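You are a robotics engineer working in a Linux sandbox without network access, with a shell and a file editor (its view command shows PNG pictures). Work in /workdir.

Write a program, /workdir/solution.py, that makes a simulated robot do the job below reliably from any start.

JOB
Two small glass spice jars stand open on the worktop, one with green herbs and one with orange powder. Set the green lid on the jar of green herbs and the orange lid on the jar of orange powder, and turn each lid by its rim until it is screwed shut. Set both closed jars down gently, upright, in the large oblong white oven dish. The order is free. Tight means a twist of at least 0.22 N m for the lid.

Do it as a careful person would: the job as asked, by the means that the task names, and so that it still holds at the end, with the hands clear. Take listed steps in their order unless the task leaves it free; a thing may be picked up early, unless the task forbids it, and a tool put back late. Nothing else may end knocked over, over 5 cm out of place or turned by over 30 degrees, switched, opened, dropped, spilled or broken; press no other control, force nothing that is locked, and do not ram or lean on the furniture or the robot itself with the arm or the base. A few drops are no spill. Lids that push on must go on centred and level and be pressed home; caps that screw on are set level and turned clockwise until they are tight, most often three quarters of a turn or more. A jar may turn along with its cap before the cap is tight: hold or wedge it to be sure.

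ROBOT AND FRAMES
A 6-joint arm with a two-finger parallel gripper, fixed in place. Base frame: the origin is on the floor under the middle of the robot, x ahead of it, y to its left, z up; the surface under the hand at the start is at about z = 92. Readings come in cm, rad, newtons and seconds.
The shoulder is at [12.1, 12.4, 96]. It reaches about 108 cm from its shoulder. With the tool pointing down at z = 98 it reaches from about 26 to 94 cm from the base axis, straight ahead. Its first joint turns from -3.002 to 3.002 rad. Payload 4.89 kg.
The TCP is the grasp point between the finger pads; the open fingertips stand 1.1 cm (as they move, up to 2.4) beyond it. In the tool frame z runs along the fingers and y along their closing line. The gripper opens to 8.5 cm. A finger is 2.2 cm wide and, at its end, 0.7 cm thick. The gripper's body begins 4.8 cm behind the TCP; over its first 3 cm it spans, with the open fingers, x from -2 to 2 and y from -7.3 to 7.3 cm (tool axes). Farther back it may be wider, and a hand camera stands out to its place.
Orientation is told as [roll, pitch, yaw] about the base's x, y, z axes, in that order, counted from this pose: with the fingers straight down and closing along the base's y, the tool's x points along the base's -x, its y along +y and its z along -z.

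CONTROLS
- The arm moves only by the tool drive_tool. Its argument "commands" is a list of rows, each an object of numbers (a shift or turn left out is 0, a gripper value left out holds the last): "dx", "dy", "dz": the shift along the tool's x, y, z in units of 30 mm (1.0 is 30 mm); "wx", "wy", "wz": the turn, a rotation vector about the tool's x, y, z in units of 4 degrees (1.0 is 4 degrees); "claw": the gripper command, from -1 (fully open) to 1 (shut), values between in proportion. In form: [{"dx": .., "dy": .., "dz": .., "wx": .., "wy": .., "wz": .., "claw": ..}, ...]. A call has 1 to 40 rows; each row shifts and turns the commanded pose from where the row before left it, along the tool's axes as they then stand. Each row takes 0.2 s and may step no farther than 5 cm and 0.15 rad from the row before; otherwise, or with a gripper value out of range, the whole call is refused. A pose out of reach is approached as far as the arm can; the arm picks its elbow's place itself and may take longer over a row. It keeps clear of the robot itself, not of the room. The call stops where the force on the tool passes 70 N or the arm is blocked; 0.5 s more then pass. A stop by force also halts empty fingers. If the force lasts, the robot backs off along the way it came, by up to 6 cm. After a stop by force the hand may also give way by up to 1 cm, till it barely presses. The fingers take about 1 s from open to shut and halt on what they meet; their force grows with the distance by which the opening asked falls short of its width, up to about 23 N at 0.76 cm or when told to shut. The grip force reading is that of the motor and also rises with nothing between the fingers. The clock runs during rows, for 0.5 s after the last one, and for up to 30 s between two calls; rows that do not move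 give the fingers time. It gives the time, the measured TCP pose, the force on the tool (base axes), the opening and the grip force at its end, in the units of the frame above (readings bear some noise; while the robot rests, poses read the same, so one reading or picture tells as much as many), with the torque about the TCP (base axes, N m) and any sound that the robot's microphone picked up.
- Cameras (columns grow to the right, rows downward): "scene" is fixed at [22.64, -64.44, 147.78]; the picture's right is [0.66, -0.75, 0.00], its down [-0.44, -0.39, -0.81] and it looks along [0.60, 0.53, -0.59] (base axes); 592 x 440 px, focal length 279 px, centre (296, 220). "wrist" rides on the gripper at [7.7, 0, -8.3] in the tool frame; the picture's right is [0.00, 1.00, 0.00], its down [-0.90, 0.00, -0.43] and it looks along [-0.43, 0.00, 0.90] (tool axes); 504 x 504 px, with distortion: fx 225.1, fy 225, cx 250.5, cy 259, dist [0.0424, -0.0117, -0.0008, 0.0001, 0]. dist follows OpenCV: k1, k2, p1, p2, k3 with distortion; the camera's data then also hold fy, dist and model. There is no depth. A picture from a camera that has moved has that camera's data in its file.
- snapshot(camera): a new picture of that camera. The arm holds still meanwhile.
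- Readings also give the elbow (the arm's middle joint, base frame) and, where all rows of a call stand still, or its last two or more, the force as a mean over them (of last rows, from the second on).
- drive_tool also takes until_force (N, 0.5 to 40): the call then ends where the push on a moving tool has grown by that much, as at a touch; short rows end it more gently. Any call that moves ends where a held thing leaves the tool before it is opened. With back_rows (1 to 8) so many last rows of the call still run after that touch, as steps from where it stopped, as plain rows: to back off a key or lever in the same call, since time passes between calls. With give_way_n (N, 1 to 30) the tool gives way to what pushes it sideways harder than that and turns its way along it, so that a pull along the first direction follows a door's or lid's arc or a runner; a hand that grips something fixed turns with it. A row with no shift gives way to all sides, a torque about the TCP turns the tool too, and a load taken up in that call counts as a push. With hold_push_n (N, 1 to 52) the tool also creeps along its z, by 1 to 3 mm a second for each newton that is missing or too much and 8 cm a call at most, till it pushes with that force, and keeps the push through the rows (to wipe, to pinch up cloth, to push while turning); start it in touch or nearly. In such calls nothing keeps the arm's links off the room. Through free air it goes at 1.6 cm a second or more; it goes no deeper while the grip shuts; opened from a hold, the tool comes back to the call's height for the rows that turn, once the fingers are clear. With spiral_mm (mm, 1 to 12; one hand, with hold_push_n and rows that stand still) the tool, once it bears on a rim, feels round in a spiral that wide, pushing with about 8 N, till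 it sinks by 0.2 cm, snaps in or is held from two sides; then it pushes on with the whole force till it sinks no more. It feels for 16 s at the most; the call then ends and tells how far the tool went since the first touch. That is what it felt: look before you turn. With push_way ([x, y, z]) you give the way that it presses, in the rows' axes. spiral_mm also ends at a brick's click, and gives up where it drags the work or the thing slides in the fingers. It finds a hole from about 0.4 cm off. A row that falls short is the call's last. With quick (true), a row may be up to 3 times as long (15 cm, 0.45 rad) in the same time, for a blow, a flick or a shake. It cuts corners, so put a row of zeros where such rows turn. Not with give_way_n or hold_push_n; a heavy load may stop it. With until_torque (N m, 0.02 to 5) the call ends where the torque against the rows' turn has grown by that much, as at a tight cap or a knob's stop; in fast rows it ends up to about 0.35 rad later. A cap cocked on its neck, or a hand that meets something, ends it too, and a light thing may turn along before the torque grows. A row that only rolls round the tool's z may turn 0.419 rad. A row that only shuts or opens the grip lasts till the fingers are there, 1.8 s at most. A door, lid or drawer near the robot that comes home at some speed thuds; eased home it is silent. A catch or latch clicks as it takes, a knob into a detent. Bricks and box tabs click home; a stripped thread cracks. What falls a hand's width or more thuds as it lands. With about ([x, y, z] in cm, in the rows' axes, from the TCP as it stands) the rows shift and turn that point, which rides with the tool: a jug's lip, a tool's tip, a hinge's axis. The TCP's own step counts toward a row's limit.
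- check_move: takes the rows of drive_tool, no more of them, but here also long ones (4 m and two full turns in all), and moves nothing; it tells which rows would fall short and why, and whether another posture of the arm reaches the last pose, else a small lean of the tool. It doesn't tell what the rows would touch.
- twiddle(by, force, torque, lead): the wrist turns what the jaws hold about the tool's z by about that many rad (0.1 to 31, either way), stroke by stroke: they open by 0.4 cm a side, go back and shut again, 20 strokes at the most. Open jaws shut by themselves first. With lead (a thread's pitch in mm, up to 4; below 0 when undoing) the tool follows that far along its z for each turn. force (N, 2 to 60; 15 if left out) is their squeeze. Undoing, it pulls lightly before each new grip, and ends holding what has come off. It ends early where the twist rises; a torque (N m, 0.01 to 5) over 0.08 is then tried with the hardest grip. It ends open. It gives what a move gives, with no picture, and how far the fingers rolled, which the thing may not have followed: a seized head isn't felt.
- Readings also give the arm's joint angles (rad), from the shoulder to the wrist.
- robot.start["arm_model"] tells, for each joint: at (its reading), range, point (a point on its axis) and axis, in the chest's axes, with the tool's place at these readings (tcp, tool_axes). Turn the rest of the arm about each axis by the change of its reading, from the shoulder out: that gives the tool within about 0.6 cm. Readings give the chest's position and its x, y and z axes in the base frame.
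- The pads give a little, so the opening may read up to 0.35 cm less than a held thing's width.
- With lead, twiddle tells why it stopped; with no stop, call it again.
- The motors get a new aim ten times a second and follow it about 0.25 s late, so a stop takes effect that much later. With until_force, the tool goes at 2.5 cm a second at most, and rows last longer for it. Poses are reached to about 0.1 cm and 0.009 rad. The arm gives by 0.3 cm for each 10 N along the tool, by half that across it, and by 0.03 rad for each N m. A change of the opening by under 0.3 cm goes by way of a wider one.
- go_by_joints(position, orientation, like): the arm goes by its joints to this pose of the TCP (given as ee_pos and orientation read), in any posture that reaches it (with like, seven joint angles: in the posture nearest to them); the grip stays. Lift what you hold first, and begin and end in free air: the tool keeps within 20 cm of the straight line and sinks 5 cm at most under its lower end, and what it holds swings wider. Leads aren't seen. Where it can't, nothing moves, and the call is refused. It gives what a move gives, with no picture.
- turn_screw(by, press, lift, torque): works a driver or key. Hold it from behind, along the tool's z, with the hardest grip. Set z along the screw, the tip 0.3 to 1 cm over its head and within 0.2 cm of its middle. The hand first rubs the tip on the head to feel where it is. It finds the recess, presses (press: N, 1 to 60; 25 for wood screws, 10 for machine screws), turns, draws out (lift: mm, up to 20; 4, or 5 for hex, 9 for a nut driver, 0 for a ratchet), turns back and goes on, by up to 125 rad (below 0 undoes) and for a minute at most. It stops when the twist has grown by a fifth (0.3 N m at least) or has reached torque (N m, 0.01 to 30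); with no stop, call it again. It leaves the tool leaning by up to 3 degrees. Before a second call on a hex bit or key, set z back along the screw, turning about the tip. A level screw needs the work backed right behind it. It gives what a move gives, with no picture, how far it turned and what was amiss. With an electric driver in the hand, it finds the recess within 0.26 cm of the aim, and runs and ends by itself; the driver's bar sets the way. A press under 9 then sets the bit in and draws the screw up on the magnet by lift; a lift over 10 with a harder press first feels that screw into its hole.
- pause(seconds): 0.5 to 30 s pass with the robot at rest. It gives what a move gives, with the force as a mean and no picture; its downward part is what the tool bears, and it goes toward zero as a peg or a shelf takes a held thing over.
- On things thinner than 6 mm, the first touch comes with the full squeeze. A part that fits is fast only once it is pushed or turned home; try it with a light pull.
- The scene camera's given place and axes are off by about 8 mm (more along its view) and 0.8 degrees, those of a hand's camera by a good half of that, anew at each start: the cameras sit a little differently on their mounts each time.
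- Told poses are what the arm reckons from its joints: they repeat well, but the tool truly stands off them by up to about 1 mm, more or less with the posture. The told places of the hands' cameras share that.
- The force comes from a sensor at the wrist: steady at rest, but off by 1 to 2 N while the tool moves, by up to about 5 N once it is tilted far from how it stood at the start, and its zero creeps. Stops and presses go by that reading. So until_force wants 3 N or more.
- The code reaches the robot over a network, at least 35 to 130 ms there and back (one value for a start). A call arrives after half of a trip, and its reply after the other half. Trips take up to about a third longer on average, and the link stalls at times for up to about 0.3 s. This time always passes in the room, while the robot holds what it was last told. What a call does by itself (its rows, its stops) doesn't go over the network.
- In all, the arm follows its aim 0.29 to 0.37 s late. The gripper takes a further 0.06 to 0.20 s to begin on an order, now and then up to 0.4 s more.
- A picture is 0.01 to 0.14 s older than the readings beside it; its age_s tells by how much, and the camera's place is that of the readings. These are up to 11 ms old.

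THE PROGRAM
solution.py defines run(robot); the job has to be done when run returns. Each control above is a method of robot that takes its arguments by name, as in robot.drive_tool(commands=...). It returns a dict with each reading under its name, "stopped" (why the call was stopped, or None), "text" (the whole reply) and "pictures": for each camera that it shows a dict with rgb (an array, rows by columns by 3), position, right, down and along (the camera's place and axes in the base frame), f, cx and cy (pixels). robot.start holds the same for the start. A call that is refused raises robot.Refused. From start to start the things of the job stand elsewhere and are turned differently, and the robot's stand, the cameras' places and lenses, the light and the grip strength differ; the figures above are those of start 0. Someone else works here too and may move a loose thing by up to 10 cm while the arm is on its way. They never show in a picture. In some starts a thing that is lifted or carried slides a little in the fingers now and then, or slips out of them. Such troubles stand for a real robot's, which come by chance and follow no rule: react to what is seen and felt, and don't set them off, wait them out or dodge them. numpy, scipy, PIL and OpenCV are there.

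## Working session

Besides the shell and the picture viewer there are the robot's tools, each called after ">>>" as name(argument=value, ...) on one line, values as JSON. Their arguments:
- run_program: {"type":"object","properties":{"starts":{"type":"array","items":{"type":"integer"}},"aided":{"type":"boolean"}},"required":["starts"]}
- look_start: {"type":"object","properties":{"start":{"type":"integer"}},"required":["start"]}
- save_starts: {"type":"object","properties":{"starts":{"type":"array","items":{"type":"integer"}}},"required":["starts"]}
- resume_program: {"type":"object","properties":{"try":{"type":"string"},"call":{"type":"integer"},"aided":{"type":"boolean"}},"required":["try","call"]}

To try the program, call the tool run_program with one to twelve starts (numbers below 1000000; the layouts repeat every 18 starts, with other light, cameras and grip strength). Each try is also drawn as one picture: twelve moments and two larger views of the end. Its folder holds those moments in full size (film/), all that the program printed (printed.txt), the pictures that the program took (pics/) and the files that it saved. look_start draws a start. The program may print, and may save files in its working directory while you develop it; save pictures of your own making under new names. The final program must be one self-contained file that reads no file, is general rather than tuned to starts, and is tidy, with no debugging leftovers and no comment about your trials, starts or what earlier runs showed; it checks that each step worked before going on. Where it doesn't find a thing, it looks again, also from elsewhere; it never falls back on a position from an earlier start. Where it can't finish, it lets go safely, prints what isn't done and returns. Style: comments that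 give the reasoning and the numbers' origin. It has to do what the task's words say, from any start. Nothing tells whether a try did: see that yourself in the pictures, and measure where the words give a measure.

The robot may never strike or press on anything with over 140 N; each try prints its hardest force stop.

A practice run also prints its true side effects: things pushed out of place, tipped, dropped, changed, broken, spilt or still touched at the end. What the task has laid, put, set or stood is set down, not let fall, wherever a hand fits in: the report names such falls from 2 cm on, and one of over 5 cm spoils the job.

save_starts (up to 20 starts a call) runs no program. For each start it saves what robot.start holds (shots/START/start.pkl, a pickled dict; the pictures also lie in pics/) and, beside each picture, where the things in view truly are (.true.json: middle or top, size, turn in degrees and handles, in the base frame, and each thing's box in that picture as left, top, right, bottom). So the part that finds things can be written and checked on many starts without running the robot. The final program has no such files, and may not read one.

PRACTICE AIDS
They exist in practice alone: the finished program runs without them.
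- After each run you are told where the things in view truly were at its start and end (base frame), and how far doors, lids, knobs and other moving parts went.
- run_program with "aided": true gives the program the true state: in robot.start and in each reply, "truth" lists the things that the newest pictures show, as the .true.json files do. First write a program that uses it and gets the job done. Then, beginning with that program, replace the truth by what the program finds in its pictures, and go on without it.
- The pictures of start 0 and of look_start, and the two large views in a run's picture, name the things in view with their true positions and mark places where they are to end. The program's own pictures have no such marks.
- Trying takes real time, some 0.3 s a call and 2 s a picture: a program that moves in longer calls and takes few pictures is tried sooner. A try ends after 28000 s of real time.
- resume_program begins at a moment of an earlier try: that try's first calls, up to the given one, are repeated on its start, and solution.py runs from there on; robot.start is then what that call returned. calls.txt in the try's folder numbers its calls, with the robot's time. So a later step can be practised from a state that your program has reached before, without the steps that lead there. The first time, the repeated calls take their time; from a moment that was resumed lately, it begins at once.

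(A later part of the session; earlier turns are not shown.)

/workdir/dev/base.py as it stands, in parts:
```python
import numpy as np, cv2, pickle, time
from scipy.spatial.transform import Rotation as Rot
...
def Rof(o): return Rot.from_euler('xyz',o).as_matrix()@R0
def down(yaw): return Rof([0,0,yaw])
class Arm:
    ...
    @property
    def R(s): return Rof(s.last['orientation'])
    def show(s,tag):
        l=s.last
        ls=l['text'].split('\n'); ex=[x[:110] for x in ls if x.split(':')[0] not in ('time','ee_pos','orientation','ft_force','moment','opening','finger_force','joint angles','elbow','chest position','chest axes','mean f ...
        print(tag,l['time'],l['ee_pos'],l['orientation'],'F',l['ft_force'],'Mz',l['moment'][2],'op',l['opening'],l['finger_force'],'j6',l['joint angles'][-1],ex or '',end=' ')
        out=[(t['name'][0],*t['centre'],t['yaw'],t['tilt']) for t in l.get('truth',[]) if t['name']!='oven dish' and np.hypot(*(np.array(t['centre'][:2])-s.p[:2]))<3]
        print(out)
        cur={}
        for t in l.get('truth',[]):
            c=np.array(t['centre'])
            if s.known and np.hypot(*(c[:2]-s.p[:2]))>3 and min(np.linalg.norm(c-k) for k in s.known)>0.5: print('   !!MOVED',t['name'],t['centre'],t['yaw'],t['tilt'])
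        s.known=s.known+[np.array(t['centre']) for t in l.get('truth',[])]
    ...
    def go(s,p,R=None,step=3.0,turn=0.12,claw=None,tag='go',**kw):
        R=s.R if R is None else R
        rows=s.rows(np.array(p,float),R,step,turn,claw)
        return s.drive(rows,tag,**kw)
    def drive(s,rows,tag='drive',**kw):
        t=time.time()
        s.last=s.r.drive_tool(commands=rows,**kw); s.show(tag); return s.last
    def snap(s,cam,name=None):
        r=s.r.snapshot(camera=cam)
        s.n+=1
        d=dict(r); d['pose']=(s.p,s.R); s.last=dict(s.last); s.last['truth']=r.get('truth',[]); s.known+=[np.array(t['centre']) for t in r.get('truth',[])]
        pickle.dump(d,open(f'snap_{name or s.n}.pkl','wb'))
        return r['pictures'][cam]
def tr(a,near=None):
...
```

```bash
cd /workdir; for s in 0 5 7 8; do echo == $s; grep -A9 OFFSET runs/005_start$s/printed.txt | sed "s/\['stopped in row \([0-9]*\).*the r'\]/STOP\1/" | cut -c1-210 | sed 's/, /,/g'; grep -B7 OFFSET runs/005_start$s/printed.txt | sed -n '1p;6p' | sed 's/, /,/g'; done
```

```text
== 0
OFFSET 0.25 [ 0.19774838 -0.15295613]
off 23.6 [75.18,-2.48,105.74] [0.0,0.003,2.56] F [0.1,0.1,0.1] Mz 0.01 op 3.87 22.9 j6 -2.791  [('s',75.0,-2.4,97.0,-159.0,0),('l',75.2,-2.5,104.1,102.0,0)]
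touch 25.9 [75.18,-2.47,104.51] [0.0,0.003,2.56] F [-0.1,-0.1,0.6] Mz 0.0 op 3.87 23.1 j6 -2.791 ['stopped in row 8: the force on the tool changed by as much as was asked; the commanded pose now lies on t
push8 27.2 [75.17,-2.46,104.5] [-0.002,0.002,2.56] F [-1.0,-0.4,8.5] Mz 0.01 op 3.87 22.7 j6 -2.793  [('s',74.9,-2.4,97.0,-159.0,0),('l',75.2,-2.5,102.9,102.0,0)]
turn 28.7 [75.27,-2.49,104.47] [-0.003,-0.004,1.176] F [0.6,0.7,9.2] Mz 0.05 op 3.87 23.2 j6 -1.407  [('s',75.6,-2.0,97.0,147.0,0),('l',75.2,-2.6,102.9,22.0,1)]
turn 30.2 [75.3,-2.47,104.45] [-0.002,-0.007,-0.223] F [0.0,0.3,11.0] Mz 0.05 op 3.87 22.7 j6 -0.005  [('s',76.1,-2.8,97.0,93.0,0),('l',75.2,-2.5,102.8,-58.0,2)]
turn 31.7 [75.27,-2.57,104.45] [0.0,-0.008,-1.623] F [0.6,-1.5,11.6] Mz 0.06 op 3.87 22.5 j6 1.395  [('s',75.1,-3.6,97.0,15.0,0),('l',75.3,-2.6,102.8,-138.0,2)]
push50 32.8 [75.27,-2.4,103.31] [0.0,-0.005,-1.625] F [-0.6,1.8,13.6] Mz -0.01 op 3.87 22.7 j6 1.398  [('s',75.2,-3.7,97.0,12.0,0),('l',75.2,-2.5,102.0,-156.0,48)]
tight 34.1 [75.42,-2.41,102.3] [0.017,-0.004,-2.035] F [5.1,4.3,26.6] Mz 0.05 op 3.84 22.7 j6 1.81  [('s',74.9,-4.0,97.0,1.0,2),('l',75.4,-2.5,101.7,178.0,57)]
tight 35.4 [75.53,-2.51,100.79] [0.018,0.006,-2.459] F [6.7,0.2,24.2] Mz 0.06 op 3.84 22.9 j6 2.231  [('s',73.9,-4.1,97.0,-7.0,1),('l',75.6,-2.5,101.1,145.0,71)]
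close 13.6 [75.7,6.47,94.51] [-0.002,0.0,-0.005] F [0.4,-0.3,0.0] Mz 0.01 op 3.87 22.5 j6 -0.094  [('l',75.7,6.4,92.9,-45.0,0)]
overjar 22.7 [75.02,-2.47,106.05] [0.0,0.003,2.571] F [-0.6,-0.3,0.8] Mz 0.01 op 3.87 23.1 j6 -2.801  [('s',75.0,-2.4,97.0,-159.0,0),('l',75.1,-2.5,104.4,102.0,0)]
== 5
OFFSET 0.5 [0.35916704 0.34784916]
off 24.4 [71.44,-3.62,105.79] [0.003,0.004,2.54] F [0.1,-0.4,-0.4] Mz 0.01 op 3.89 28.5 j6 -2.8  [('s',71.1,-3.9,97.0,119.0,0),('l',71.3,-3.5,104.2,100.0,0)]
touch 26.8 [71.5,-3.63,104.52] [-0.003,-0.004,2.539] F [0.1,-0.2,1.0] Mz 0.0 op 3.89 28.4 j6 -2.803 ['stopped in row 9: the force on the tool changed by as much as was asked; the commanded pose now lies o
push8 28.1 [71.5,-3.64,104.5] [0.0,0.0,2.539] F [-0.4,0.1,8.1] Mz -0.01 op 3.89 28.4 j6 -2.801  [('s',71.1,-3.9,97.0,119.0,0),('l',71.4,-3.5,102.9,100.0,0)]
turn 29.6 [71.49,-3.7,104.51] [0.0,0.002,1.147] F [-0.4,-2.2,12.5] Mz 0.04 op 3.89 28.6 j6 -1.407  [('s',70.7,-3.2,97.0,63.0,0),('l',71.5,-3.5,102.9,20.0,0)]
turn 31.0 [71.48,-3.57,104.49] [0.01,0.0,-0.248] F [-1.4,0.1,9.7] Mz 0.03 op 3.89 28.7 j6 -0.016  [('s',71.8,-2.6,97.0,-10.0,0),('l',71.6,-3.5,102.9,-60.0,1)]
turn 32.5 [71.49,-3.57,104.48] [0.009,0.004,-1.644] F [0.2,1.0,11.7] Mz 0.04 op 3.89 29.2 j6 1.382  [('s',72.6,-3.6,97.0,-78.0,0),('l',71.5,-3.6,102.9,-140.0,0)]
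push50 33.6 [71.53,-3.57,104.3] [0.023,-0.002,-1.646] F [-2.8,1.0,30.2] Mz 0.01 op 3.93 28.9 j6 1.384  [('s',72.6,-3.6,97.0,-78.0,0),('l',71.5,-3.7,102.8,-140.0,3)]
tight 34.8 [71.76,-3.51,104.19] [0.042,0.016,-2.054] F [2.2,4.4,47.1] Mz 0.17 op 3.97 29.4 j6 1.796  [('s',72.9,-3.9,97.0,-96.0,1),('l',71.7,-3.6,102.7,-163.0,7)]
tight 36.1 [71.86,-3.59,104.2] [0.047,0.03,-2.472] F [6.4,2.9,49.8] Mz 0.14 op 3.97 29.0 j6 2.213  [('s',73.0,-4.4,97.1,-117.0,3),('l',71.8,-3.6,102.8,173.0,8)]
close 14.4 [72.02,9.95,94.51] [0.002,0.0,0.001] F [-0.3,-0.8,0.0] Mz -0.01 op 3.89 28.2 j6 -0.056  [('l',72.1,10.0,92.9,-45.0,0)]
   !!MOVED measuring jug [102.0,-29.6,98.3] -51.0 0
== 7
OFFSET 0.25 [0.09438943 0.23149651]
off 24.3 [77.65,-4.56,105.79] [0.002,0.005,2.531] F [-0.1,-0.1,0.4] Mz 0.0 op 0.0 20.2 j6 -2.78  [('s',77.6,-4.8,97.0,47.0,0)]
touch 27.0 [77.67,-4.56,104.27] [0.002,0.004,2.531] F [0.6,-0.1,0.6] Mz 0.0 op 0.0 20.0 j6 -2.78 STOP11 [('s',77.6,-4.8,97.0,47.0,0)]
push8 28.3 [77.65,-4.56,104.14] [0.0,0.005,2.531] F [0.4,-0.3,4.1] Mz -0.01 op 0.0 20.7 j6 -2.782  [('s',77.6,-4.8,97.0,47.0,0)]
turn 29.8 [77.67,-4.57,103.51] [-0.005,-0.003,1.136] F [-0.2,0.0,6.7] Mz 0.04 op 0.0 15.1 j6 -1.388  [('s',77.7,-4.6,97.0,13.0,0)]
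turn 31.3 [77.68,-4.59,103.49] [0.002,-0.005,-0.262] F [-0.4,0.2,10.9] Mz 0.08 op 0.0 14.9 j6 0.009  [('s',77.7,-4.6,97.0,-66.0,0)]
turn 32.9 [77.7,-4.61,103.49] [0.007,-0.002,-1.657] F [0.7,-0.3,10.6] Mz 0.09 op 0.0 14.9 j6 1.405  [('s',77.7,-4.6,97.0,-146.0,0)]
push50 34.0 [77.69,-4.61,103.48] [0.01,-0.002,-1.661] F [-0.7,0.3,33.3] Mz 0.01 op 0.0 14.7 j6 1.41  [('s',77.7,-4.6,97.0,-146.0,0)]
tight 35.3 [77.73,-4.71,103.44] [0.021,0.003,-2.07] F [-0.5,-1.2,48.8] Mz 0.29 op 0.0 15.2 j6 1.819  [('s',77.8,-4.8,97.0,-169.0,0)]
tight 36.6 [77.75,-4.68,103.44] [0.021,0.007,-2.485] F [-0.3,-2.0,50.6] Mz 0.28 op 0.0 15.3 j6 2.238  [('s',77.8,-4.7,97.0,167.0,0)]
lift 15.0 [68.59,6.42,97.04] [0.0,0.002,-0.003] F [0.2,0.2,-0.2] Mz -0.02 op 3.89 24.6 j6 -0.11  [('l',68.6,6.4,95.5,-45.0,0)]
overjar 23.4 [77.6,-4.78,106.03] [0.002,-0.004,2.531] F [-0.3,0.3,0.4] Mz 0.0 op 0.0 20.1 j6 -2.786  [('s',77.6,-4.8,97.0,47.0,0)]
== 8
OFFSET 0.25 [0.10066069 0.2288393 ]
off 23.1 [73.66,-17.47,105.82] [0.001,-0.002,2.344] F [0.1,-0.1,0.4] Mz -0.01 op 3.88 39.8 j6 -2.789  [('s',73.5,-17.7,97.0,-117.0,0),('l',73.6,-17.5,104.2,90.0,0)]
touch 25.7 [73.63,-17.42,104.48] [0.001,-0.002,2.344] F [0.4,0.4,1.2] Mz 0.02 op 3.88 39.8 j6 -2.787 STOP10 [('s',73.5,-17.7,97.0,-117.0,0),('l',73.6,-17.4,102.9,90.0,0)]
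push8 27.0 [73.63,-17.44,104.47] [0.003,0.002,2.344] F [0.1,0.4,8.3] Mz 0.0 op 3.88 39.5 j6 -2.787  [('s',73.5,-17.7,97.0,-117.0,0),('l',73.6,-17.4,102.9,90.0,0)]
turn 28.5 [73.64,-17.57,104.56] [-0.007,0.009,0.957] F [-0.1,-2.4,13.6] Mz 0.05 op 3.88 39.8 j6 -1.4  [('s',72.8,-17.4,97.1,-147.0,5),('l',73.7,-17.6,103.0,10.0,1)]
turn 30.1 [73.63,-17.49,104.74] [-0.002,0.002,-0.445] F [-0.3,-0.3,14.2] Mz 0.0 op 3.88 40.4 j6 0.0  [('s',72.9,-16.3,97.2,-169.0,16),('l',73.7,-17.5,103.2,-70.0,2)]
turn 31.6 [73.77,-17.46,104.66] [0.012,0.005,-1.841] F [1.8,0.3,9.3] Mz 0.0 op 3.88 39.9 j6 1.395  [('s',74.2,-16.3,97.1,169.0,27),('l',73.8,-17.5,103.1,-150.0,2)]
push50 32.7 [73.65,-17.44,102.93] [0.003,0.0,-1.843] F [-0.3,-0.2,0.6] Mz 0.0 op 3.88 40.2 j6 1.398  [('l',73.7,-17.5,101.4,-150.0,2)]
   !!MOVED spice jar [78.4,-14.3,94.2] 116.0 90
tight 34.0 [73.68,-17.44,101.13] [0.002,0.0,-2.26] F [0.1,-0.3,0.4] Mz 0.01 op 3.88 39.3 j6 1.815  [('l',73.6,-17.5,99.6,-174.0,2)]
close 13.2 [68.56,-0.72,94.47] [0.007,0.003,-0.009] F [-0.1,-0.1,0.5] Mz 0.01 op 3.88 39.9 j6 -0.222  [('l',68.6,-0.7,92.9,-45.0,0)]
   !!MOVED measuring jug [98.4,-40.2,98.3] -51.0 0
```

```bash
cd /workdir; grep -B14 OFFSET runs/005_start7/printed.txt | cut -c1-260 | sed 's/, /,/g'; grep -h "MOVED \(lid\|spice\|oven\)" runs/005_start*/printed.txt; grep -A22 OFFSET runs/005_start7/printed.txt | tail -12| cut -c1-200 | sed 's/, /,/g'
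```

```text
survey 2.5 [61.99,-8.07,123.97] [0.002,0.0,0.002] F [0.3,0.3,0.1] Mz -0.01 op 8.51 0.0 j6 -0.386  []
survey 4.7 [61.95,-24.98,124.04] [0.002,0.002,-0.798] F [0.3,0.5,-0.4] Mz -0.02 op 8.51 0.0 j6 0.157  []
survey 6.9 [62.07,-13.96,127.9] [-0.007,-0.002,-0.003] F [0.3,0.1,-0.2] Mz -0.02 op 8.51 0.0 j6 -0.473  []
overlid 9.7 [68.58,6.48,108.07] [-0.001,-0.002,-0.004] F [-0.1,-0.3,0.1] Mz -0.01 op 6.05 0.1 j6 -0.106  [('l',68.6,6.4,92.9,-45.0,0)]
down 11.2 [68.58,6.41,98.01] [0.0,0.0,0.005] F [0.3,0.2,0.4] Mz -0.01 op 6.05 0.1 j6 -0.117  [('l',68.6,6.4,92.9,-45.0,0)]
down 12.6 [68.58,6.4,94.48] [0.0,0.002,-0.003] F [0.2,-0.1,0.3] Mz 0.0 op 6.05 0.1 j6 -0.11  [('l',68.6,6.4,92.9,-45.0,0)]
close 14.1 [68.57,6.4,94.47] [0.0,0.002,-0.003] F [0.1,0.2,0.4] Mz 0.01 op 3.89 24.7 j6 -0.11  [('l',68.6,6.4,92.9,-45.0,0)]
lift 15.0 [68.59,6.42,97.04] [0.0,0.002,-0.003] F [0.2,0.2,-0.2] Mz -0.02 op 3.89 24.6 j6 -0.11  [('l',68.6,6.4,95.5,-45.0,0)]
lift 16.1 [68.58,6.41,100.96] [0.0,0.002,0.006] F [0.4,0.1,-0.3] Mz -0.03 op 3.89 24.7 j6 -0.119  [('l',68.6,6.4,99.4,-45.0,0)]
lift 17.4 [68.57,6.39,107.02] [0.0,0.0,-0.003] F [0.0,-0.1,-0.5] Mz -0.01 op 3.89 24.5 j6 -0.11  [('l',68.6,6.3,105.4,-45.0,0)]
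overjar 19.9 [71.78,2.37,107.0] [0.003,-0.005,0.883] F [0.5,0.0,0.3] Mz -0.02 op 0.0 19.6 j6 -1.054 ['heard: thud','stopped in row 10: the held thing left the tool; the commanded pose is now the measured one'] []
   !!MOVED lid [66.9,3.5,92.9] -142.0 180
overjar 23.4 [77.6,-4.78,106.03] [0.002,-0.004,2.531] F [-0.3,0.3,0.4] Mz 0.0 op 0.0 20.1 j6 -2.786  [('s',77.6,-4.8,97.0,47.0,0)]
   !!MOVED measuring jug [98.4,-33.2,98.3] -51.0 0
OFFSET 0.25 [0.09438943 0.23149651]
   !!MOVED spice jar [72.5, -4.3, 97.0] -14.0 2
   !!MOVED spice jar [71.4, -3.9, 97.1] -13.0 4
   !!MOVED lid [79.2, -3.4, 92.9] 33.0 180
   !!MOVED lid [74.5, 3.5, 93.1] -127.0 175
   !!MOVED lid [66.9, 3.5, 92.9] -142.0 180
   !!MOVED spice jar [70.9, -4.8, 94.2] 86.0 90
   !!MOVED spice jar [78.4, -14.3, 94.2] 116.0 90
   !!MOVED lid [70.6, -19.5, 92.9] 117.0 180
tight 39.5 [77.75,-4.86,103.44] [0.009,0.019,2.974] F [0.4,-2.1,49.8] Mz 0.22 op 0.0 15.0 j6 3.058 ['out of reach,approached as far as the arm can: row 3 (row 3: joint 6 at its end (1 is at the
relax 40.4 [77.74,-4.86,103.44] [0.009,0.021,2.965] F [0.1,-1.5,50.7] Mz 0.05 op 0.0 15.1 j6 3.067  [('s',77.8,-4.9,97.0,120.0,0)]
open 43.2 [77.84,-4.83,103.41] [0.011,0.019,2.96] F [0.0,0.2,0.1] Mz 0.0 op 6.55 0.0 j6 3.072  [('s',77.9,-5.4,97.0,117.0,0)]
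up 44.3 [77.78,-5.22,104.43] [-0.004,0.0,2.962] F [0.3,0.4,0.0] Mz -0.04 op 6.55 0.0 j6 3.06  [('s',77.9,-5.3,97.0,117.0,0)]
unwind 49.5 [77.9,-5.35,107.13] [0.002,-0.004,-0.274] F [0.0,0.1,-0.3] Mz -0.03 op 6.55 0.1 j6 0.012  [('s',77.9,-5.3,97.0,117.0,0)]
over 50.4 [77.91,-5.36,106.95] [0.002,-0.003,-0.276] F [-0.1,0.6,0.3] Mz 0.0 op 6.55 0.1 j6 0.014  [('s',77.9,-5.3,97.0,117.0,0)]
down 51.9 [77.91,-5.34,98.97] [0.002,-0.003,-0.276] F [-0.2,0.2,0.2] Mz 0.0 op 6.55 0.0 j6 0.014  [('s',77.9,-5.3,97.0,117.0,0)]
close 54.1 [77.91,-5.33,98.99] [0.0,-0.003,-0.276] F [0.4,0.6,0.6] Mz 0.0 op 4.2 24.8 j6 0.014  [('s',77.9,-5.4,97.0,117.0,0)]
lift 55.0 [77.9,-5.32,100.49] [0.0,-0.003,-0.276] F [0.0,0.1,-1.6] Mz -0.01 op 4.2 24.1 j6 0.016  [('s',77.9,-5.3,98.5,117.0,0)]
lift 56.0 [77.85,-5.25,103.01] [0.002,-0.003,-0.276] F [-0.3,0.1,-1.7] Mz -0.03 op 4.2 24.7 j6 0.016  [('s',77.8,-5.3,101.0,117.0,0)]
lift 56.9 [77.95,-5.31,105.97] [0.002,-0.003,-0.276] F [-0.1,0.2,-1.2] Mz -0.02 op 4.2 24.6 j6 0.016  [('s',77.9,-5.3,104.0,117.0,0)]
lift 59.0 [77.89,-5.25,111.05] [0.0,-0.003,-0.276] F [0.0,0.3,-0.1] Mz 0.0 op 0.0 19.0 j6 0.016 ['heard: thud','stopped in row 2: the held thing left the tool; the commanded pose is now the mea
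```

View /workdir/runs/005_start7/film.png

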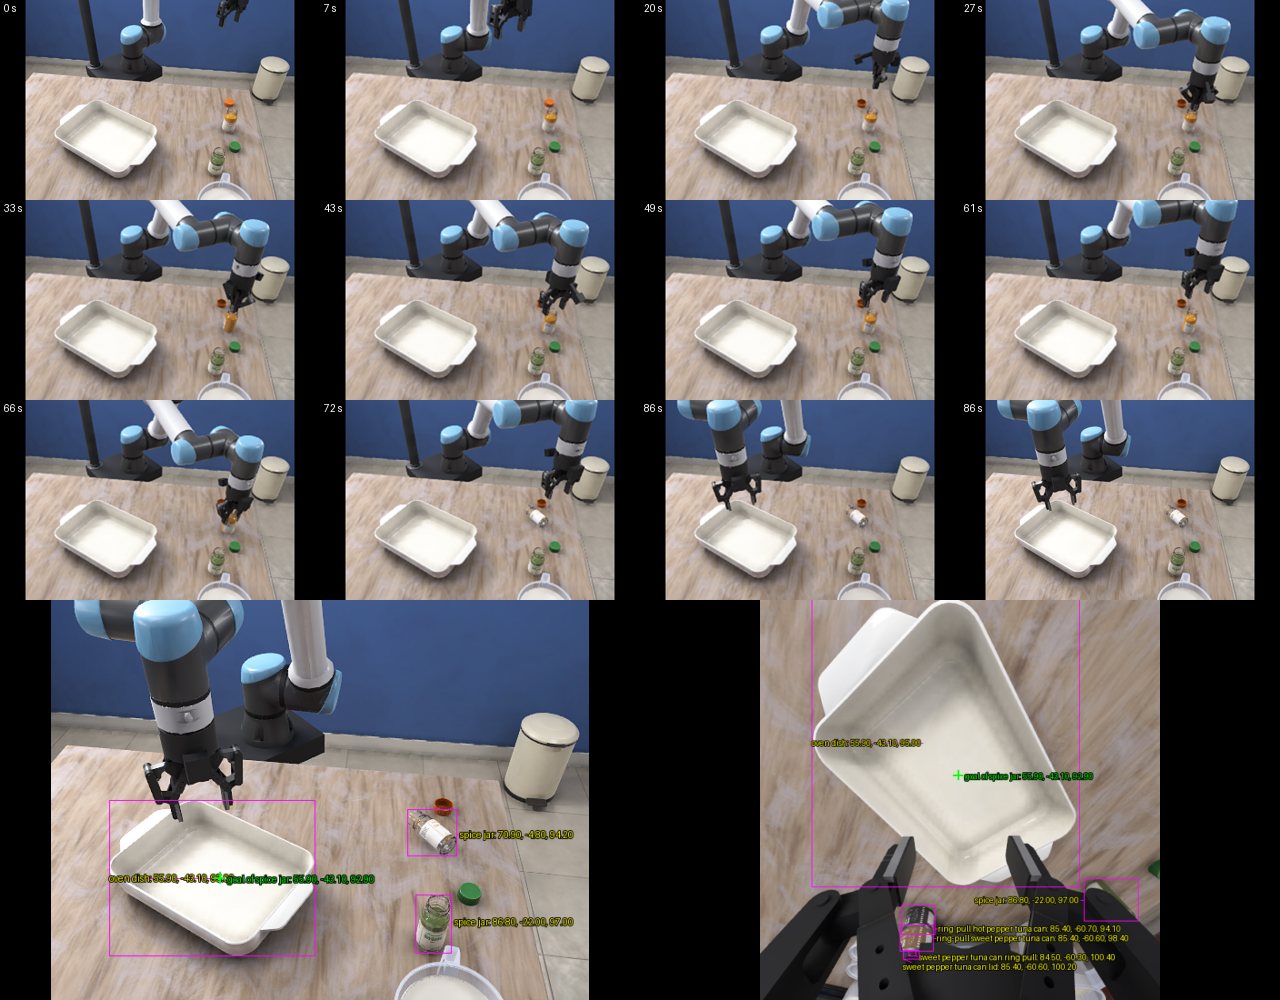

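```bash
cd /workdir; python3 - <<'EOF'
s=open('dev/base.py').read()
s=s.replace("import numpy as np, cv2, pickle, time","import numpy as np, cv2, pickle, time, builtins\ndef print(*a,**k):\n    with open('log.txt','a') as f: builtins.print(*a,file=f,**k)")
s=s.replace("""        for t in l.get('truth',[]):
            c=""","""        for t in l.get('truth',[]):
            if t['name'] not in ('lid','spice jar','oven dish'): continue
            c=""")
s=s.replace("t['name']!='oven dish' and","t['name'] in ('lid','spice jar') and")
open('dev/base.py','w').write(s)
import pickle,numpy as np
from scipy.spatial.transform import Rotation as Rot
for i in range(18):
    d=pickle.load(open(f'shots/{i}/start.pkl','rb')); p=d['pictures']['wrist']
    R=Rot.from_euler('xyz',d['orientation']).as_matrix()@np.diag([-1.,1,-1])
    print(i,np.round(R.T@(p['position']-d['ee_pos']),2),np.round(R.T@p['along'],3),p['f'],p['cx'],p['cy'],p['rgb'].shape[:2],'scene f',d['pictures']['scene']['f'],'dist' in d['pictures']['scene'])
EOF
cat dev/base.py > solution.py; cat >> solution.py <<'EOF'
def claw(w): return 1-2*w/8.5
def run(robot):
    a=Arm(robot)
    def pol(r,az): return [6+r*np.cos(az),r*np.sin(az)]
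    def turn_go(p,yaw,tag):
        cur=a.last['orientation'][2]; j=a.last['joint angles']; cur+=2*np.pi*np.round((j[0]-j[-1]-cur)/2/np.pi)
        if abs(yaw-cur)>2.5: a.go((a.p+p)/2,down((yaw+cur)/2),turn=0.14,tag=tag)
        a.go(p,down(yaw),turn=0.14,tag=tag)
    def get(name,near):
        L=[t for t in a.last['truth'] if t['name']==name]
        return np.array(min(L,key=lambda t:np.hypot(t['centre'][0]-near[0],t['centre'][1]-near[1]))['centre'])
    allt=[]
    for i,(r,az,z,dy) in enumerate(((56,-0.75,126,0),(66,-0.65,122,1.3),(58,-0.35,126,0),(66,-0.05,122,-1.3),(62,-0.05,122,0))):
        turn_go(np.array(pol(r,az)+[z]),az+dy,'survey'); a.snap('wrist',f's{i}'); allt+=a.last['truth']
    a.last['truth']=allt
    l=get('lid',[60,10]); j=get('spice jar',[60,10]); g=get('spice jar',[90,-30])
    pic=robot.start['pictures']['wrist']; cam=Rof(robot.start['orientation']).T@(pic['position']-robot.start['ee_pos'])
    def over(j,yaw,z,name):
        p=np.array([j[0],j[1],0])-down(yaw)@cam; p[2]=z
        turn_go(p,yaw,'top'); a.snap('wrist',name)
    yaw=np.arctan2(j[1],j[0]-6)-0.2+2.8
    over(g,yaw-0.3,110,'gtop')
    over(j,yaw,107,'otop'); j=get('spice jar',j)
    turn_go(np.array([j[0],j[1],106]),yaw,'obl'); a.snap('wrist','oobl')
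    turn_go(np.array([l[0],l[1],108]),0,'overlid'); a.snap('wrist','lid108'); l=get('lid',l)
    a.go([l[0],l[1],98],down(0),claw=claw(6),tag='down'); a.snap('wrist','lid98'); l=get('lid',l)
    a.go([l[0],l[1],94.45],down(0),step=1.5,tag='down')
    a.drive([{'claw':1}],'close'); a.snap('wrist','grip')
    a.go([l[0],l[1],105.8],down(0),tag='lift')
    if a.last['opening']>3: a.go([j[0],j[1],105.8],down(0),tag='overjar')
    if a.last['opening']<3:
        a.go([*a.p[:2],112],down(0),claw=-1,tag='lost'); a.snap('wrist','lost'); l=get('lid',a.p)
        a.go([l[0],l[1],108],down(0),tag='lost'); a.snap('wrist','lost2'); return
    a.snap('wrist','hover'); j=get('spice jar',j); l=get('lid',j); off=a.p-l
    for o in ([0,0],[.1,0],[-.05,.09],[-.05,-.09],[-.12,0],[.06,.11],[.06,-.11]):
        t=j[:2]+off[:2]+o
        a.go([*t,102.9+off[2]+0.4],down(0),tag='hop')
        a.go([*t,100.5+off[2]],down(0),step=0.2,until_force=3.5,tag='touch')
        if a.p[2]-off[2]<102.2: break
    else: return
    a.snap('wrist','seated')
    p=a.p-off
    a.drive([{'claw':claw(5)}],'open')
    a.go([p[0],p[1],103.2],tag='adj')
    a.drive([{'wz':-5.0}]*int((a.last['joint angles'][-1]+2.95)/0.349),'back')
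    a.drive([{'claw':1}],'close')
    a.drive([{}]*2,'push',hold_push_n=20)
    a.drive([{'wz':4}]*18,'turn',hold_push_n=20,until_torque=0.1)
    a.drive([{'claw':claw(5)}],'open')
    a.go([p[0],p[1],102.9],tag='adj')
    a.drive([{'wz':-5.0}]*6,'back')
    a.drive([{'claw':1}],'close')
    for F in (30,36,42,48):
        a.drive([{}]*2,'push%d'%F,hold_push_n=F)
        for i in range(2):
            a.drive([{'wz':1.5}]*3,'tight',hold_push_n=F)
    a.snap('wrist','tight')
    a.drive([{}]*3,'relax',hold_push_n=2)
    a.drive([{'claw':claw(6.5)}],'open')
    a.go([p[0],p[1],110],tag='up'); a.snap('wrist','closed')
EOF
```

```text
0 [ 7.53  0.01 -8.25] [-0.43   0.     0.903] 225.1 250.5 259.0 (504, 504) scene f 279.4 False
1 [ 7.78 -0.09 -8.28] [-0.431  0.     0.902] 225.1 250.5 259.0 (504, 504) scene f 590.3 False
2 [ 7.65 -0.1  -8.25] [-0.431 -0.002  0.902] 225.1 250.5 259.0 (504, 504) scene f 604.4 False
3 [ 7.59  0.03 -8.26] [-0.431  0.001  0.902] 225.1 250.5 259.0 (504, 504) scene f 440.3 False
4 [ 7.82 -0.11 -8.25] [-0.431 -0.     0.902] 225.1 250.5 259.0 (504, 504) scene f 226.2 False
5 [ 7.56 -0.02 -8.24] [-0.43   0.     0.903] 225.1 250.5 259.0 (504, 504) scene f 604.4 False
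6 [ 7.57 -0.02 -8.27] [-0.429  0.001  0.903] 225.1 250.5 259.0 (504, 504) scene f 498.0 False
7 [ 7.66 -0.12 -8.22] [-0.43   0.     0.903] 225.1 250.5 259.0 (504, 504) scene f 563.2 False
8 [ 7.62 -0.08 -8.26] [-0.43  -0.002  0.903] 225.1 250.5 259.0 (504, 504) scene f 549.5 False
9 [ 7.66  0.15 -8.26] [-0.431  0.002  0.902] 225.1 250.5 259.0 (504, 504) scene f 604.4 False
10 [ 7.67  0.09 -8.25] [-0.43   0.     0.903] 225.1 250.5 259.0 (504, 504) scene f 443.4 False
11 [ 7.81  0.06 -8.25] [-0.43   0.002  0.903] 225.1 250.5 259.0 (504, 504) scene f 555.0 False
12 [ 7.76 -0.14 -8.25] [-0.429  0.     0.903] 225.1 250.5 259.0 (504, 504) scene f 558.5 False
13 [ 7.66  0.1  -8.3 ] [-0.43  -0.001  0.903] 225.1 250.5 259.0 (504, 504) scene f 445.4 False
14 [ 7.67 -0.07 -8.27] [-0.43   0.001  0.903] 225.1 250.5 259.0 (504, 504) scene f 604.4 False
15 [ 7.58  0.02 -8.25] [-0.43  -0.     0.903] 225.1 250.5 259.0 (504, 504) scene f 485.1 False
16 [ 7.76  0.11 -8.25] [-0.43  -0.001  0.903] 225.1 250.5 259.0 (504, 504) scene f 604.4 False
17 [ 7.73 -0.13 -8.26] [-0.429  0.001  0.903] 225.1 250.5 259.0 (504, 504) scene f 604.4 False
```

>>> run_program(starts=[0,4,5,7,9,14], aided=true)

```text
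start 0: the program ran to its end; ended at 77 s after 57 calls; force stops 0; side effects: none; picture: runs/006_start0/film.png
truly, at the start (base frame, cm): spice jar middle [81.4, -14.1, 97.0], turned -74.0 degrees; spice jar middle [75.0, -2.4, 97.0], turned -159.0 degrees; oven dish middle [64.3, -43.6, 95.0], turned 147.0 degrees
truly, at the end (base frame, cm): spice jar middle [81.4, -14.1, 97.0], turned -74.0 degrees; spice jar middle [75.1, -2.6, 97.0], turned 61.0 degrees; oven dish middle [64.3, -43.6, 95.0], turned 147.0 degrees; lid middle [75.1, -2.6, 101.5], turned -81.0 degrees; lid middle [91.9, -9.9, 92.9], turned -45.0 degrees
truly, parts that move: sweet pepper tuna can ring pull turns from 0 (shut) to 95 (open) degrees: -0 at the start, -0 to -0 on the way, -0 at the end

start 4: the program ran to its end; ended at 85 s after 63 calls; force stops 0; side effects: none; picture: runs/006_start4/film.png
truly, at the start (base frame, cm): spice jar middle [70.4, -18.4, 97.0], turned -140.0 degrees; spice jar middle [68.2, -5.1, 97.0], turned -79.0 degrees; oven dish middle [55.4, -29.9, 95.0], turned -33.0 degrees; lid middle [65.0, 9.9, 92.9], turned -45.0 degrees
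truly, at the end (base frame, cm): spice jar middle [70.4, -18.4, 97.0], turned -140.0 degrees; spice jar middle [68.1, -5.5, 97.0], turned 158.0 degrees; oven dish middle [55.4, -29.9, 95.0], turned -33.0 degrees; lid middle [68.1, -5.5, 101.5], turned -73.0 degrees; lid middle [81.3, -6.3, 92.9], turned -45.0 degrees; cutlery drawer middle [71.0, -13.8, 76.6], slid to 0.0 (shut 0.0, open 40.0); measuring jug middle [94.9, -29.6, 98.3], turned -51.0 degrees
truly, parts that move: sweet pepper tuna can ring pull turns from 0 (shut) to 95 (open) degrees: -0 at the start, -0 to -0 on the way, -0 at the end; cutlery drawer slides from 0 (shut) to 400 (open) mm: 0 at the start, 0 to 0 on the way, 0 at the end

start 5: the program ran to its end; ended at 73 s after 57 calls; force stops 0; side effects: none; picture: runs/006_start5/film.png
truly, at the start (base frame, cm): spice jar middle [78.8, -10.1, 97.0], turned -63.0 degrees; spice jar middle [71.1, -3.9, 97.0], turned 119.0 degrees; oven dish middle [50.7, -21.4, 95.0], turned -165.0 degrees
truly, at the end (base frame, cm): spice jar middle [78.8, -10.1, 97.0], turned -63.0 degrees; spice jar middle [70.9, -4.1, 97.0], turned -1.0 degrees; oven dish middle [50.7, -21.4, 95.0], turned -165.0 degrees; lid middle [70.9, -4.1, 101.5], turned -65.0 degrees; lid middle [88.4, -6.3, 92.9], turned -45.0 degrees
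truly, parts that move: sweet pepper tuna can ring pull turns from 0 (shut) to 95 (open) degrees: -0 at the start, -0 to -0 on the way, -0 at the end

start 7: the program ran to its end; ended at 81 s after 57 calls; force stops 0; side effects: none; picture: runs/006_start7/film.png
truly, at the start (base frame, cm): spice jar middle [86.8, -22.0, 97.0], turned 44.0 degrees; spice jar middle [77.6, -4.8, 97.0], turned 47.0 degrees; oven dish middle [55.9, -43.1, 95.0], turned -160.0 degrees; lid middle [68.6, 6.4, 92.9], turned -45.0 degrees
truly, at the end (base frame, cm): spice jar middle [86.8, -22.0, 97.0], turned 44.0 degrees; spice jar middle [77.0, -4.0, 97.0], turned -79.0 degrees; oven dish middle [55.9, -43.1, 95.0], turned -160.0 degrees; lid middle [77.0, -4.0, 101.5], turned -67.0 degrees; lid middle [84.9, -9.9, 92.9], turned -45.0 degrees; measuring jug middle [98.4, -33.2, 98.3], turned -51.0 degrees
truly, parts that move: sweet pepper tuna can ring pull turns from 0 (shut) to 95 (open) degrees: -0 at the start, -0 to -0 on the way, -0 at the end

start 9: the program ran to its end; ended at 74 s after 56 calls; force stops 0; side effects: none; picture: runs/006_start9/film.png
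truly, at the start (base frame, cm): spice jar middle [64.3, -18.4, 97.0], turned 124.0 degrees; spice jar middle [58.8, -6.6, 97.0], turned 175.0 degrees; oven dish middle [41.4, -30.2, 95.0], turned 99.0 degrees; lid middle [65.1, 2.8, 92.9], turned -45.0 degrees
truly, at the end (base frame, cm): spice jar middle [64.3, -18.4, 97.0], turned 124.0 degrees; spice jar middle [58.9, -6.7, 97.0], turned 50.0 degrees; oven dish middle [41.4, -30.2, 95.0], turned 99.0 degrees; lid middle [58.9, -6.7, 101.5], turned -72.0 degrees; lid middle [81.3, -13.4, 92.9], turned -45.0 degrees
truly, parts that move: sweet pepper tuna can ring pull turns from 0 (shut) to 95 (open) degrees: -0 at the start, -0 to -0 on the way, -0 at the end

start 14: the program ran to its end; ended at 76 s after 56 calls; force stops 0; side effects: none; picture: runs/006_start14/film.png
truly, at the start (base frame, cm): spice jar middle [85.0, -22.3, 97.0], turned -150.0 degrees; spice jar middle [72.1, -8.5, 97.0], turned 64.0 degrees; oven dish middle [64.2, -43.8, 95.0], turned -80.0 degrees; lid middle [68.6, 6.4, 92.9], turned -45.0 degrees; lid middle [84.9, -9.9, 92.9], turned -45.0 degrees
truly, at the end (base frame, cm): spice jar middle [85.0, -22.3, 97.0], turned -150.0 degrees; spice jar middle [72.1, -8.6, 97.0], turned -69.0 degrees; oven dish middle [64.2, -43.8, 95.0], turned -80.0 degrees; lid middle [72.1, -8.6, 101.5], turned -81.0 degrees; lid middle [84.9, -9.9, 92.9], turned -45.0 degrees; cutlery drawer middle [74.5, -17.4, 76.6], slid to 0.0 (shut 0.0, open 40.0); measuring jug middle [98.4, -33.2, 98.3], turned -51.0 degrees
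truly, parts that move: sweet pepper tuna can ring pull turns from 0 (shut) to 95 (open) degrees: -0 at the start, -0 to -0 on the way, -0 at the end; cutlery drawer slides from 0 (shut) to 400 (open) mm: 0 at the start, 0 to 0 on the way, 0 at the end
```

```bash
cd /workdir; cat > dev/lg.py <<'EOF'
import sys,re,ast
# compact view of the exploratory log
for line in sys.stdin:
    m=re.match(r"(\w+) ([\d.]+) (\[.*?\]) (\[.*?\]) F (\[.*?\]) Mz (\S+) op (\S+) (\S+) j6 (\S+) (.*?) ?(\[(\(.*\))?\])$",line.strip())
    if not m: print(line.strip()[:150]); continue
    p=ast.literal_eval(m[3]); o=ast.literal_eval(m[4]); F=ast.literal_eval(m[5]); T=ast.literal_eval(m[11])
    s={t[0]:t for t in T}
    rel=(s['l'][4]-s['s'][4])%360 if len(s)==2 else ''
    print(m[1],*p,'tilt',o[0],o[1],'F',*F,'Mz',m[6],'g',m[8],'j6',m[9],m[10][2:50],'| rel',rel,*(s['l'][1:4]+s['l'][5:] if 'l' in s else ()),'jar',*(s['s'][1:3]+s['s'][4:] if 's' in s else ()))
EOF
for s in 0 7; do echo == $s; sed -n '/^hop/,$p' runs/006_start$s/log.txt | python3 dev/lg.py | grep -v "^adj\|^back\|^open"; done; for s in 4 5 9 14; do echo == $s; grep "^touch\|^turn" runs/006_start$s/log.txt | python3 dev/lg.py;  grep "^tight" runs/006_start$s/log.txt | python3 dev/lg.py | tail -2; done
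```

```text
== 0
hop 75.05 -2.33 104.78 tilt 0.0 0.0 F 0.2 0.9 -0.6 Mz 0.01 g 23.4 j6 -0.23  | rel 114.0 75.0 -2.4 103.2 0 jar 75.0 -2.4 -159.0 0
touch 75.06 -2.36 103.33 tilt 0.0 0.0 F 0.1 0.0 0.2 Mz 0.0 g 22.7 j6 -0.23 stopped in row 10: the force on the tool changed | rel 114.0 75.0 -2.4 101.8 0 jar 75.0 -2.4 -159.0 0
close 75.05 -2.38 103.21 tilt -0.007 -0.003 F -0.2 -0.1 0.3 Mz 0.0 g 23.3 j6 -2.676  | rel 114.0 75.0 -2.4 101.8 0 jar 75.0 -2.4 -159.0 0
push 75.05 -2.38 103.19 tilt -0.007 0.0 F -1.8 0.7 19.6 Mz -0.01 g 22.6 j6 -2.676  | rel 114.0 75.0 -2.4 101.7 0 jar 75.0 -2.4 -159.0 0
turn 75.06 -2.47 102.92 tilt 0.002 -0.002 F 0.2 -0.4 1.3 Mz 0.02 g 22.2 j6 1.836 stopped in row 18: the torque grew by the amount | rel 222.0 75.0 -2.6 101.5 0 jar 75.0 -2.6 -165.0 0
close 75.01 -2.43 102.9 tilt -0.002 -0.002 F 0.3 0.0 0.3 Mz 0.0 g 22.8 j6 -0.269  | rel 221.0 75.0 -2.5 101.5 1 jar 75.0 -2.5 -164.0 1
push30 75.06 -2.49 102.87 tilt 0.0 -0.009 F -0.5 -0.5 22.9 Mz 0.02 g 22.4 j6 -0.271  | rel 221.0 75.1 -2.5 101.5 0 jar 75.1 -2.5 -164.0 0
tight 75.1 -2.37 102.83 tilt 0.0 -0.012 F -0.5 2.2 28.9 Mz 0.15 g 22.3 j6 0.042  | rel 220.0 75.1 -2.4 101.5 0 jar 75.1 -2.4 180.0 0
tight 75.17 -2.47 102.8 tilt 0.002 -0.016 F 0.7 0.0 28.1 Mz 0.2 g 22.3 j6 0.354  | rel 219.0 75.2 -2.5 101.5 0 jar 75.2 -2.5 163.0 0
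push36 75.17 -2.46 102.49 tilt 0.004 -0.014 F 0.0 0.8 29.9 Mz 0.04 g 22.6 j6 0.36  | rel 219.0 75.2 -2.5 101.5 0 jar 75.2 -2.5 162.0 0
tight 75.13 -2.46 101.7 tilt 0.009 -0.014 F -0.1 1.1 24.5 Mz 0.09 g 23.0 j6 0.672  | rel 218.0 75.2 -2.6 101.5 0 jar 75.2 -2.5 150.0 0
tight 75.15 -2.52 101.52 tilt 0.005 -0.014 F -0.6 -2.0 33.5 Mz 0.18 g 22.3 j6 0.984  | rel 218.0 75.2 -2.6 101.5 0 jar 75.2 -2.6 134.0 0
push42 75.1 -2.53 101.1 tilt 0.007 -0.014 F -2.7 -0.1 35.5 Mz -0.03 g 21.6 j6 0.99  | rel 219.0 75.2 -2.6 101.5 0 jar 75.2 -2.6 133.0 0
tight 75.1 -2.54 101.09 tilt 0.011 -0.01 F -1.2 -2.0 42.5 Mz 0.22 g 22.8 j6 1.3  | rel 219.0 75.1 -2.7 101.5 0 jar 75.2 -2.7 115.0 0
tight 75.04 -2.53 101.11 tilt 0.012 -0.009 F -2.5 -1.4 42.8 Mz 0.22 g 22.8 j6 1.614  | rel 219.0 75.0 -2.7 101.5 0 jar 75.1 -2.7 97.0 0
push48 75.08 -2.53 101.1 tilt 0.009 -0.009 F -4.6 -2.2 47.5 Mz 0.01 g 22.9 j6 1.621  | rel 218.0 75.1 -2.7 101.5 0 jar 75.1 -2.7 97.0 0
tight 75.1 -2.46 101.09 tilt 0.014 0.0 F -4.1 -0.9 48.4 Mz 0.31 g 22.7 j6 1.922  | rel 218.0 75.1 -2.6 101.5 0 jar 75.1 -2.6 80.0 0
tight 75.14 -2.43 101.09 tilt 0.014 0.009 F -2.1 1.1 47.9 Mz 0.38 g 22.6 j6 2.236  | rel 218.0 75.1 -2.5 101.5 0 jar 75.1 -2.5 62.0 0
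relax 75.1 -2.44 101.14 tilt 0.009 -0.002 F 1.1 -1.3 6.1 Mz 0.03 g 22.7 j6 2.248  | rel 219.0 75.0 -2.5 101.5 0 jar 75.0 -2.5 61.0 0
up 74.98 -2.41 109.63 tilt 0.0 -0.002 F -1.0 -0.2 0.2 Mz -0.02 g 0.1 j6 2.246  | rel 218.0 75.1 -2.6 101.5 0 jar 75.1 -2.6 61.0 0
== 7
hop 77.59 -4.8 104.82 tilt 0.0 -0.002 F 0.2 0.3 0.3 Mz 0.01 g 24.7 j6 -0.248  | rel 267.0 77.6 -4.8 103.3 0 jar 77.6 -4.8 47.0 0
touch 77.58 -4.81 103.29 tilt -0.003 0.002 F 0.1 0.2 0.7 Mz 0.01 g 25.0 j6 -0.253 stopped in row 10: the force on the tool changed | rel 268.0 77.6 -4.8 101.8 1 jar 77.6 -4.9 47.0 1
close 77.6 -4.83 103.18 tilt 0.003 0.0 F -0.1 0.0 0.1 Mz 0.0 g 25.4 j6 -2.695  | rel 268.0 77.6 -4.9 101.8 1 jar 77.6 -4.9 47.0 1
push 77.58 -4.86 103.16 tilt 0.0 0.004 F -2.5 0.1 19.3 Mz 0.01 g 25.4 j6 -2.697  | rel 268.0 77.6 -4.9 101.7 0 jar 77.6 -4.9 47.0 0
turn 77.56 -4.86 102.87 tilt 0.0 -0.005 F 0.0 0.9 1.3 Mz -0.01 g 24.8 j6 1.698 stopped in row 18: the torque grew by the amount | rel 16.0 77.6 -4.9 101.5 0 jar 77.6 -4.9 47.0 0
close 77.63 -4.77 102.87 tilt -0.007 0.0 F 0.0 -0.1 0.0 Mz 0.0 g 24.8 j6 -0.398  | rel 17.0 77.6 -4.8 101.5 0 jar 77.6 -4.9 47.0 0
push30 77.63 -4.81 102.85 tilt -0.005 -0.005 F -1.0 0.2 22.8 Mz 0.02 g 24.2 j6 -0.4  | rel 17.0 77.6 -4.9 101.5 0 jar 77.6 -4.9 47.0 0
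tight 77.67 -4.78 102.81 tilt -0.007 -0.009 F -0.8 0.9 30.0 Mz 0.18 g 24.3 j6 -0.098  | rel 14.0 77.6 -4.8 101.5 0 jar 77.6 -4.8 33.0 0
tight 77.66 -4.78 102.77 tilt -0.002 -0.016 F -0.2 0.2 30.2 Mz 0.22 g 25.0 j6 0.22  | rel 13.0 77.6 -4.8 101.5 0 jar 77.6 -4.8 16.0 0
push36 77.69 -4.8 102.51 tilt 0.0 -0.017 F -1.0 0.3 30.4 Mz 0.05 g 24.8 j6 0.225  | rel 13.0 77.6 -4.8 101.5 0 jar 77.6 -4.8 15.0 0
tight 77.7 -4.82 101.99 tilt 0.002 -0.014 F 0.3 0.8 28.4 Mz 0.19 g 24.4 j6 0.531  | rel 12.0 77.6 -4.8 101.5 0 jar 77.6 -4.8 3.0 0
tight 77.68 -4.88 101.6 tilt 0.0 -0.014 F -0.1 -1.6 29.6 Mz 0.19 g 24.5 j6 0.848  | rel 12.0 77.7 -4.9 101.5 0 jar 77.7 -4.9 -12.0 0
push42 77.7 -4.91 101.51 tilt 0.002 -0.012 F -1.5 -0.3 40.1 Mz 0.04 g 24.8 j6 0.853  | rel 13.0 77.7 -4.9 101.5 0 jar 77.7 -4.9 -13.0 0
tight 77.7 -4.9 101.08 tilt 0.009 -0.012 F -1.3 -0.1 38.1 Mz 0.06 g 24.5 j6 1.164  | rel 12.0 77.7 -4.9 101.5 0 jar 77.7 -4.9 -25.0 0
tight 77.64 -4.95 101.06 tilt 0.016 -0.009 F -1.4 -1.7 41.3 Mz 0.21 g 24.9 j6 1.471  | rel 12.0 77.7 -4.9 101.5 0 jar 77.7 -4.9 -43.0 0
push48 77.66 -4.95 101.04 tilt 0.017 -0.011 F -1.4 -1.0 47.0 Mz 0.03 g 24.6 j6 1.482  | rel 12.0 77.7 -4.9 101.5 0 jar 77.7 -4.9 -43.0 0
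tight 77.75 -4.85 101.05 tilt 0.021 -0.004 F -0.3 -0.3 46.4 Mz 0.28 g 24.8 j6 1.784  | rel 13.0 77.8 -4.8 101.5 0 jar 77.8 -4.8 -61.0 0
tight 77.73 -4.86 101.05 tilt 0.023 0.003 F -0.1 -0.2 48.4 Mz 0.3 g 25.2 j6 2.101  | rel 13.0 77.8 -4.9 101.5 0 jar 77.8 -4.9 -79.0 0
relax 77.7 -4.83 101.08 tilt 0.016 -0.004 F 2.6 -1.7 5.3 Mz 0.0 g 25.3 j6 2.112  | rel 12.0 77.8 -4.8 101.5 0 jar 77.8 -4.8 -79.0 0
up 77.59 -4.85 109.64 tilt 0.006 -0.005 F -0.2 0.5 -0.4 Mz -0.03 g 0.1 j6 2.11  | rel 12.0 77.0 -4.0 101.5 0 jar 77.0 -4.0 -79.0 0
== 4
touch 68.16 -5.03 104.41 tilt -0.003 0.0 F 0.2 -0.1 0.4 Mz 0.0 g 28.8 j6 -0.3 stopped in row 4: the force on the tool changed  | rel 29.0 68.2 -5.0 102.9 0 jar 68.2 -5.1 -79.0 0
touch 68.24 -5.11 104.44 tilt 0.005 0.002 F 0.2 0.1 0.6 Mz 0.0 g 28.6 j6 -0.295 stopped in row 5: the force on the tool changed  | rel 29.0 68.3 -5.1 102.9 0 jar 68.2 -5.1 -79.0 0
touch 68.01 -4.93 104.43 tilt -0.004 -0.009 F 0.0 0.5 0.9 Mz 0.01 g 28.6 j6 -0.3 stopped in row 5: the force on the tool changed  | rel 29.0 68.1 -4.9 102.9 1 jar 68.2 -5.1 -79.0 0
touch 68.09 -5.26 103.27 tilt -0.004 0.005 F 0.4 0.1 0.1 Mz 0.0 g 28.6 j6 -0.295 stopped in row 10: the force on the tool changed | rel 29.0 68.2 -5.2 101.8 0 jar 68.2 -5.2 -79.0 0
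turn 68.21 -5.23 102.9 tilt -0.002 -0.003 F 0.1 0.8 1.3 Mz -0.01 g 28.5 j6 1.567 stopped in row 17: the torque grew by the amount | rel 140.0 68.2 -5.2 101.5 0 jar 68.2 -5.2 -77.0 0
tight 68.29 -5.48 101.66 tilt 0.009 -0.005 F -1.6 -1.3 43.3 Mz 0.25 g 28.8 j6 1.66  | rel 129.0 68.2 -5.5 101.4 0 jar 68.2 -5.5 176.0 0
tight 68.24 -5.47 101.65 tilt 0.005 -0.005 F -5.6 -0.3 47.8 Mz 0.23 g 28.4 j6 1.97  | rel 130.0 68.2 -5.5 101.4 0 jar 68.2 -5.5 158.0 0
== 5
touch 71.03 -3.94 103.31 tilt -0.004 0.0 F 0.0 -0.1 0.5 Mz 0.01 g 28.7 j6 -0.265 stopped in row 10: the force on the tool changed | rel 196.0 71.1 -3.9 101.8 0 jar 71.1 -3.9 119.0 0
turn 71.14 -3.87 102.93 tilt -0.003 -0.002 F 0.1 0.0 0.9 Mz 0.0 g 29.1 j6 1.688 stopped in row 18: the torque grew by the amount | rel 304.0 71.1 -3.8 101.5 0 jar 71.1 -3.8 119.0 0
tight 71.22 -4.04 101.65 tilt 0.012 -0.006 F -1.5 -1.1 38.7 Mz 0.27 g 28.9 j6 1.787  | rel 296.0 71.1 -4.1 101.4 0 jar 71.1 -4.1 9.0 0
tight 71.23 -3.98 101.24 tilt 0.017 0.0 F -0.1 -0.1 41.5 Mz 0.2 g 29.0 j6 2.105  | rel 296.0 71.1 -4.2 101.5 0 jar 71.1 -4.2 0.0 0
== 9
touch 58.84 -6.62 103.38 tilt 0.0 0.002 F -0.3 0.0 0.9 Mz 0.01 g 29.9 j6 -0.377 stopped in row 10: the force on the tool changed | rel 140.0 58.8 -6.6 101.8 0 jar 58.8 -6.6 175.0 0
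turn 58.92 -6.59 102.94 tilt 0.003 0.0 F 0.4 0.0 0.8 Mz -0.02 g 30.5 j6 1.534 stopped in row 17: the torque grew by the amount | rel 250.0 58.9 -6.6 101.5 0 jar 58.9 -6.6 175.0 0
tight 58.97 -6.74 102.44 tilt 0.02 -0.002 F -1.2 0.0 43.6 Mz 0.27 g 30.4 j6 1.634  | rel 238.0 58.9 -6.8 101.4 0 jar 59.0 -6.8 64.0 0
tight 59.02 -6.74 101.94 tilt 0.016 0.002 F -0.3 0.0 37.9 Mz 0.22 g 30.6 j6 1.948  | rel 237.0 59.0 -6.8 101.4 0 jar 59.0 -6.8 51.0 0
== 14
touch 72.14 -8.42 103.28 tilt 0.003 -0.002 F -0.1 0.3 0.7 Mz 0.01 g 37.3 j6 -0.33 stopped in row 10: the force on the tool changed | rel 251.0 72.1 -8.4 101.8 0 jar 72.1 -8.4 64.0 0
turn 72.1 -8.5 102.9 tilt 0.01 -0.002 F -0.1 0.0 0.7 Mz -0.01 g 38.8 j6 1.635 stopped in row 17: the torque grew by the amount | rel 1.0 72.1 -8.5 101.5 0 jar 72.1 -8.5 61.0 0
tight 72.2 -8.55 102.72 tilt 0.019 -0.002 F -4.2 -1.3 47.0 Mz 0.3 g 38.8 j6 1.731  | rel 348.0 72.2 -8.7 101.4 0 jar 72.1 -8.7 -51.0 0
tight 72.19 -8.56 102.68 tilt 0.016 0.009 F -3.8 -0.2 47.1 Mz 0.29 g 39.4 j6 2.042  | rel 347.0 72.2 -8.6 101.4 0 jar 72.1 -8.6 -68.0 0
```

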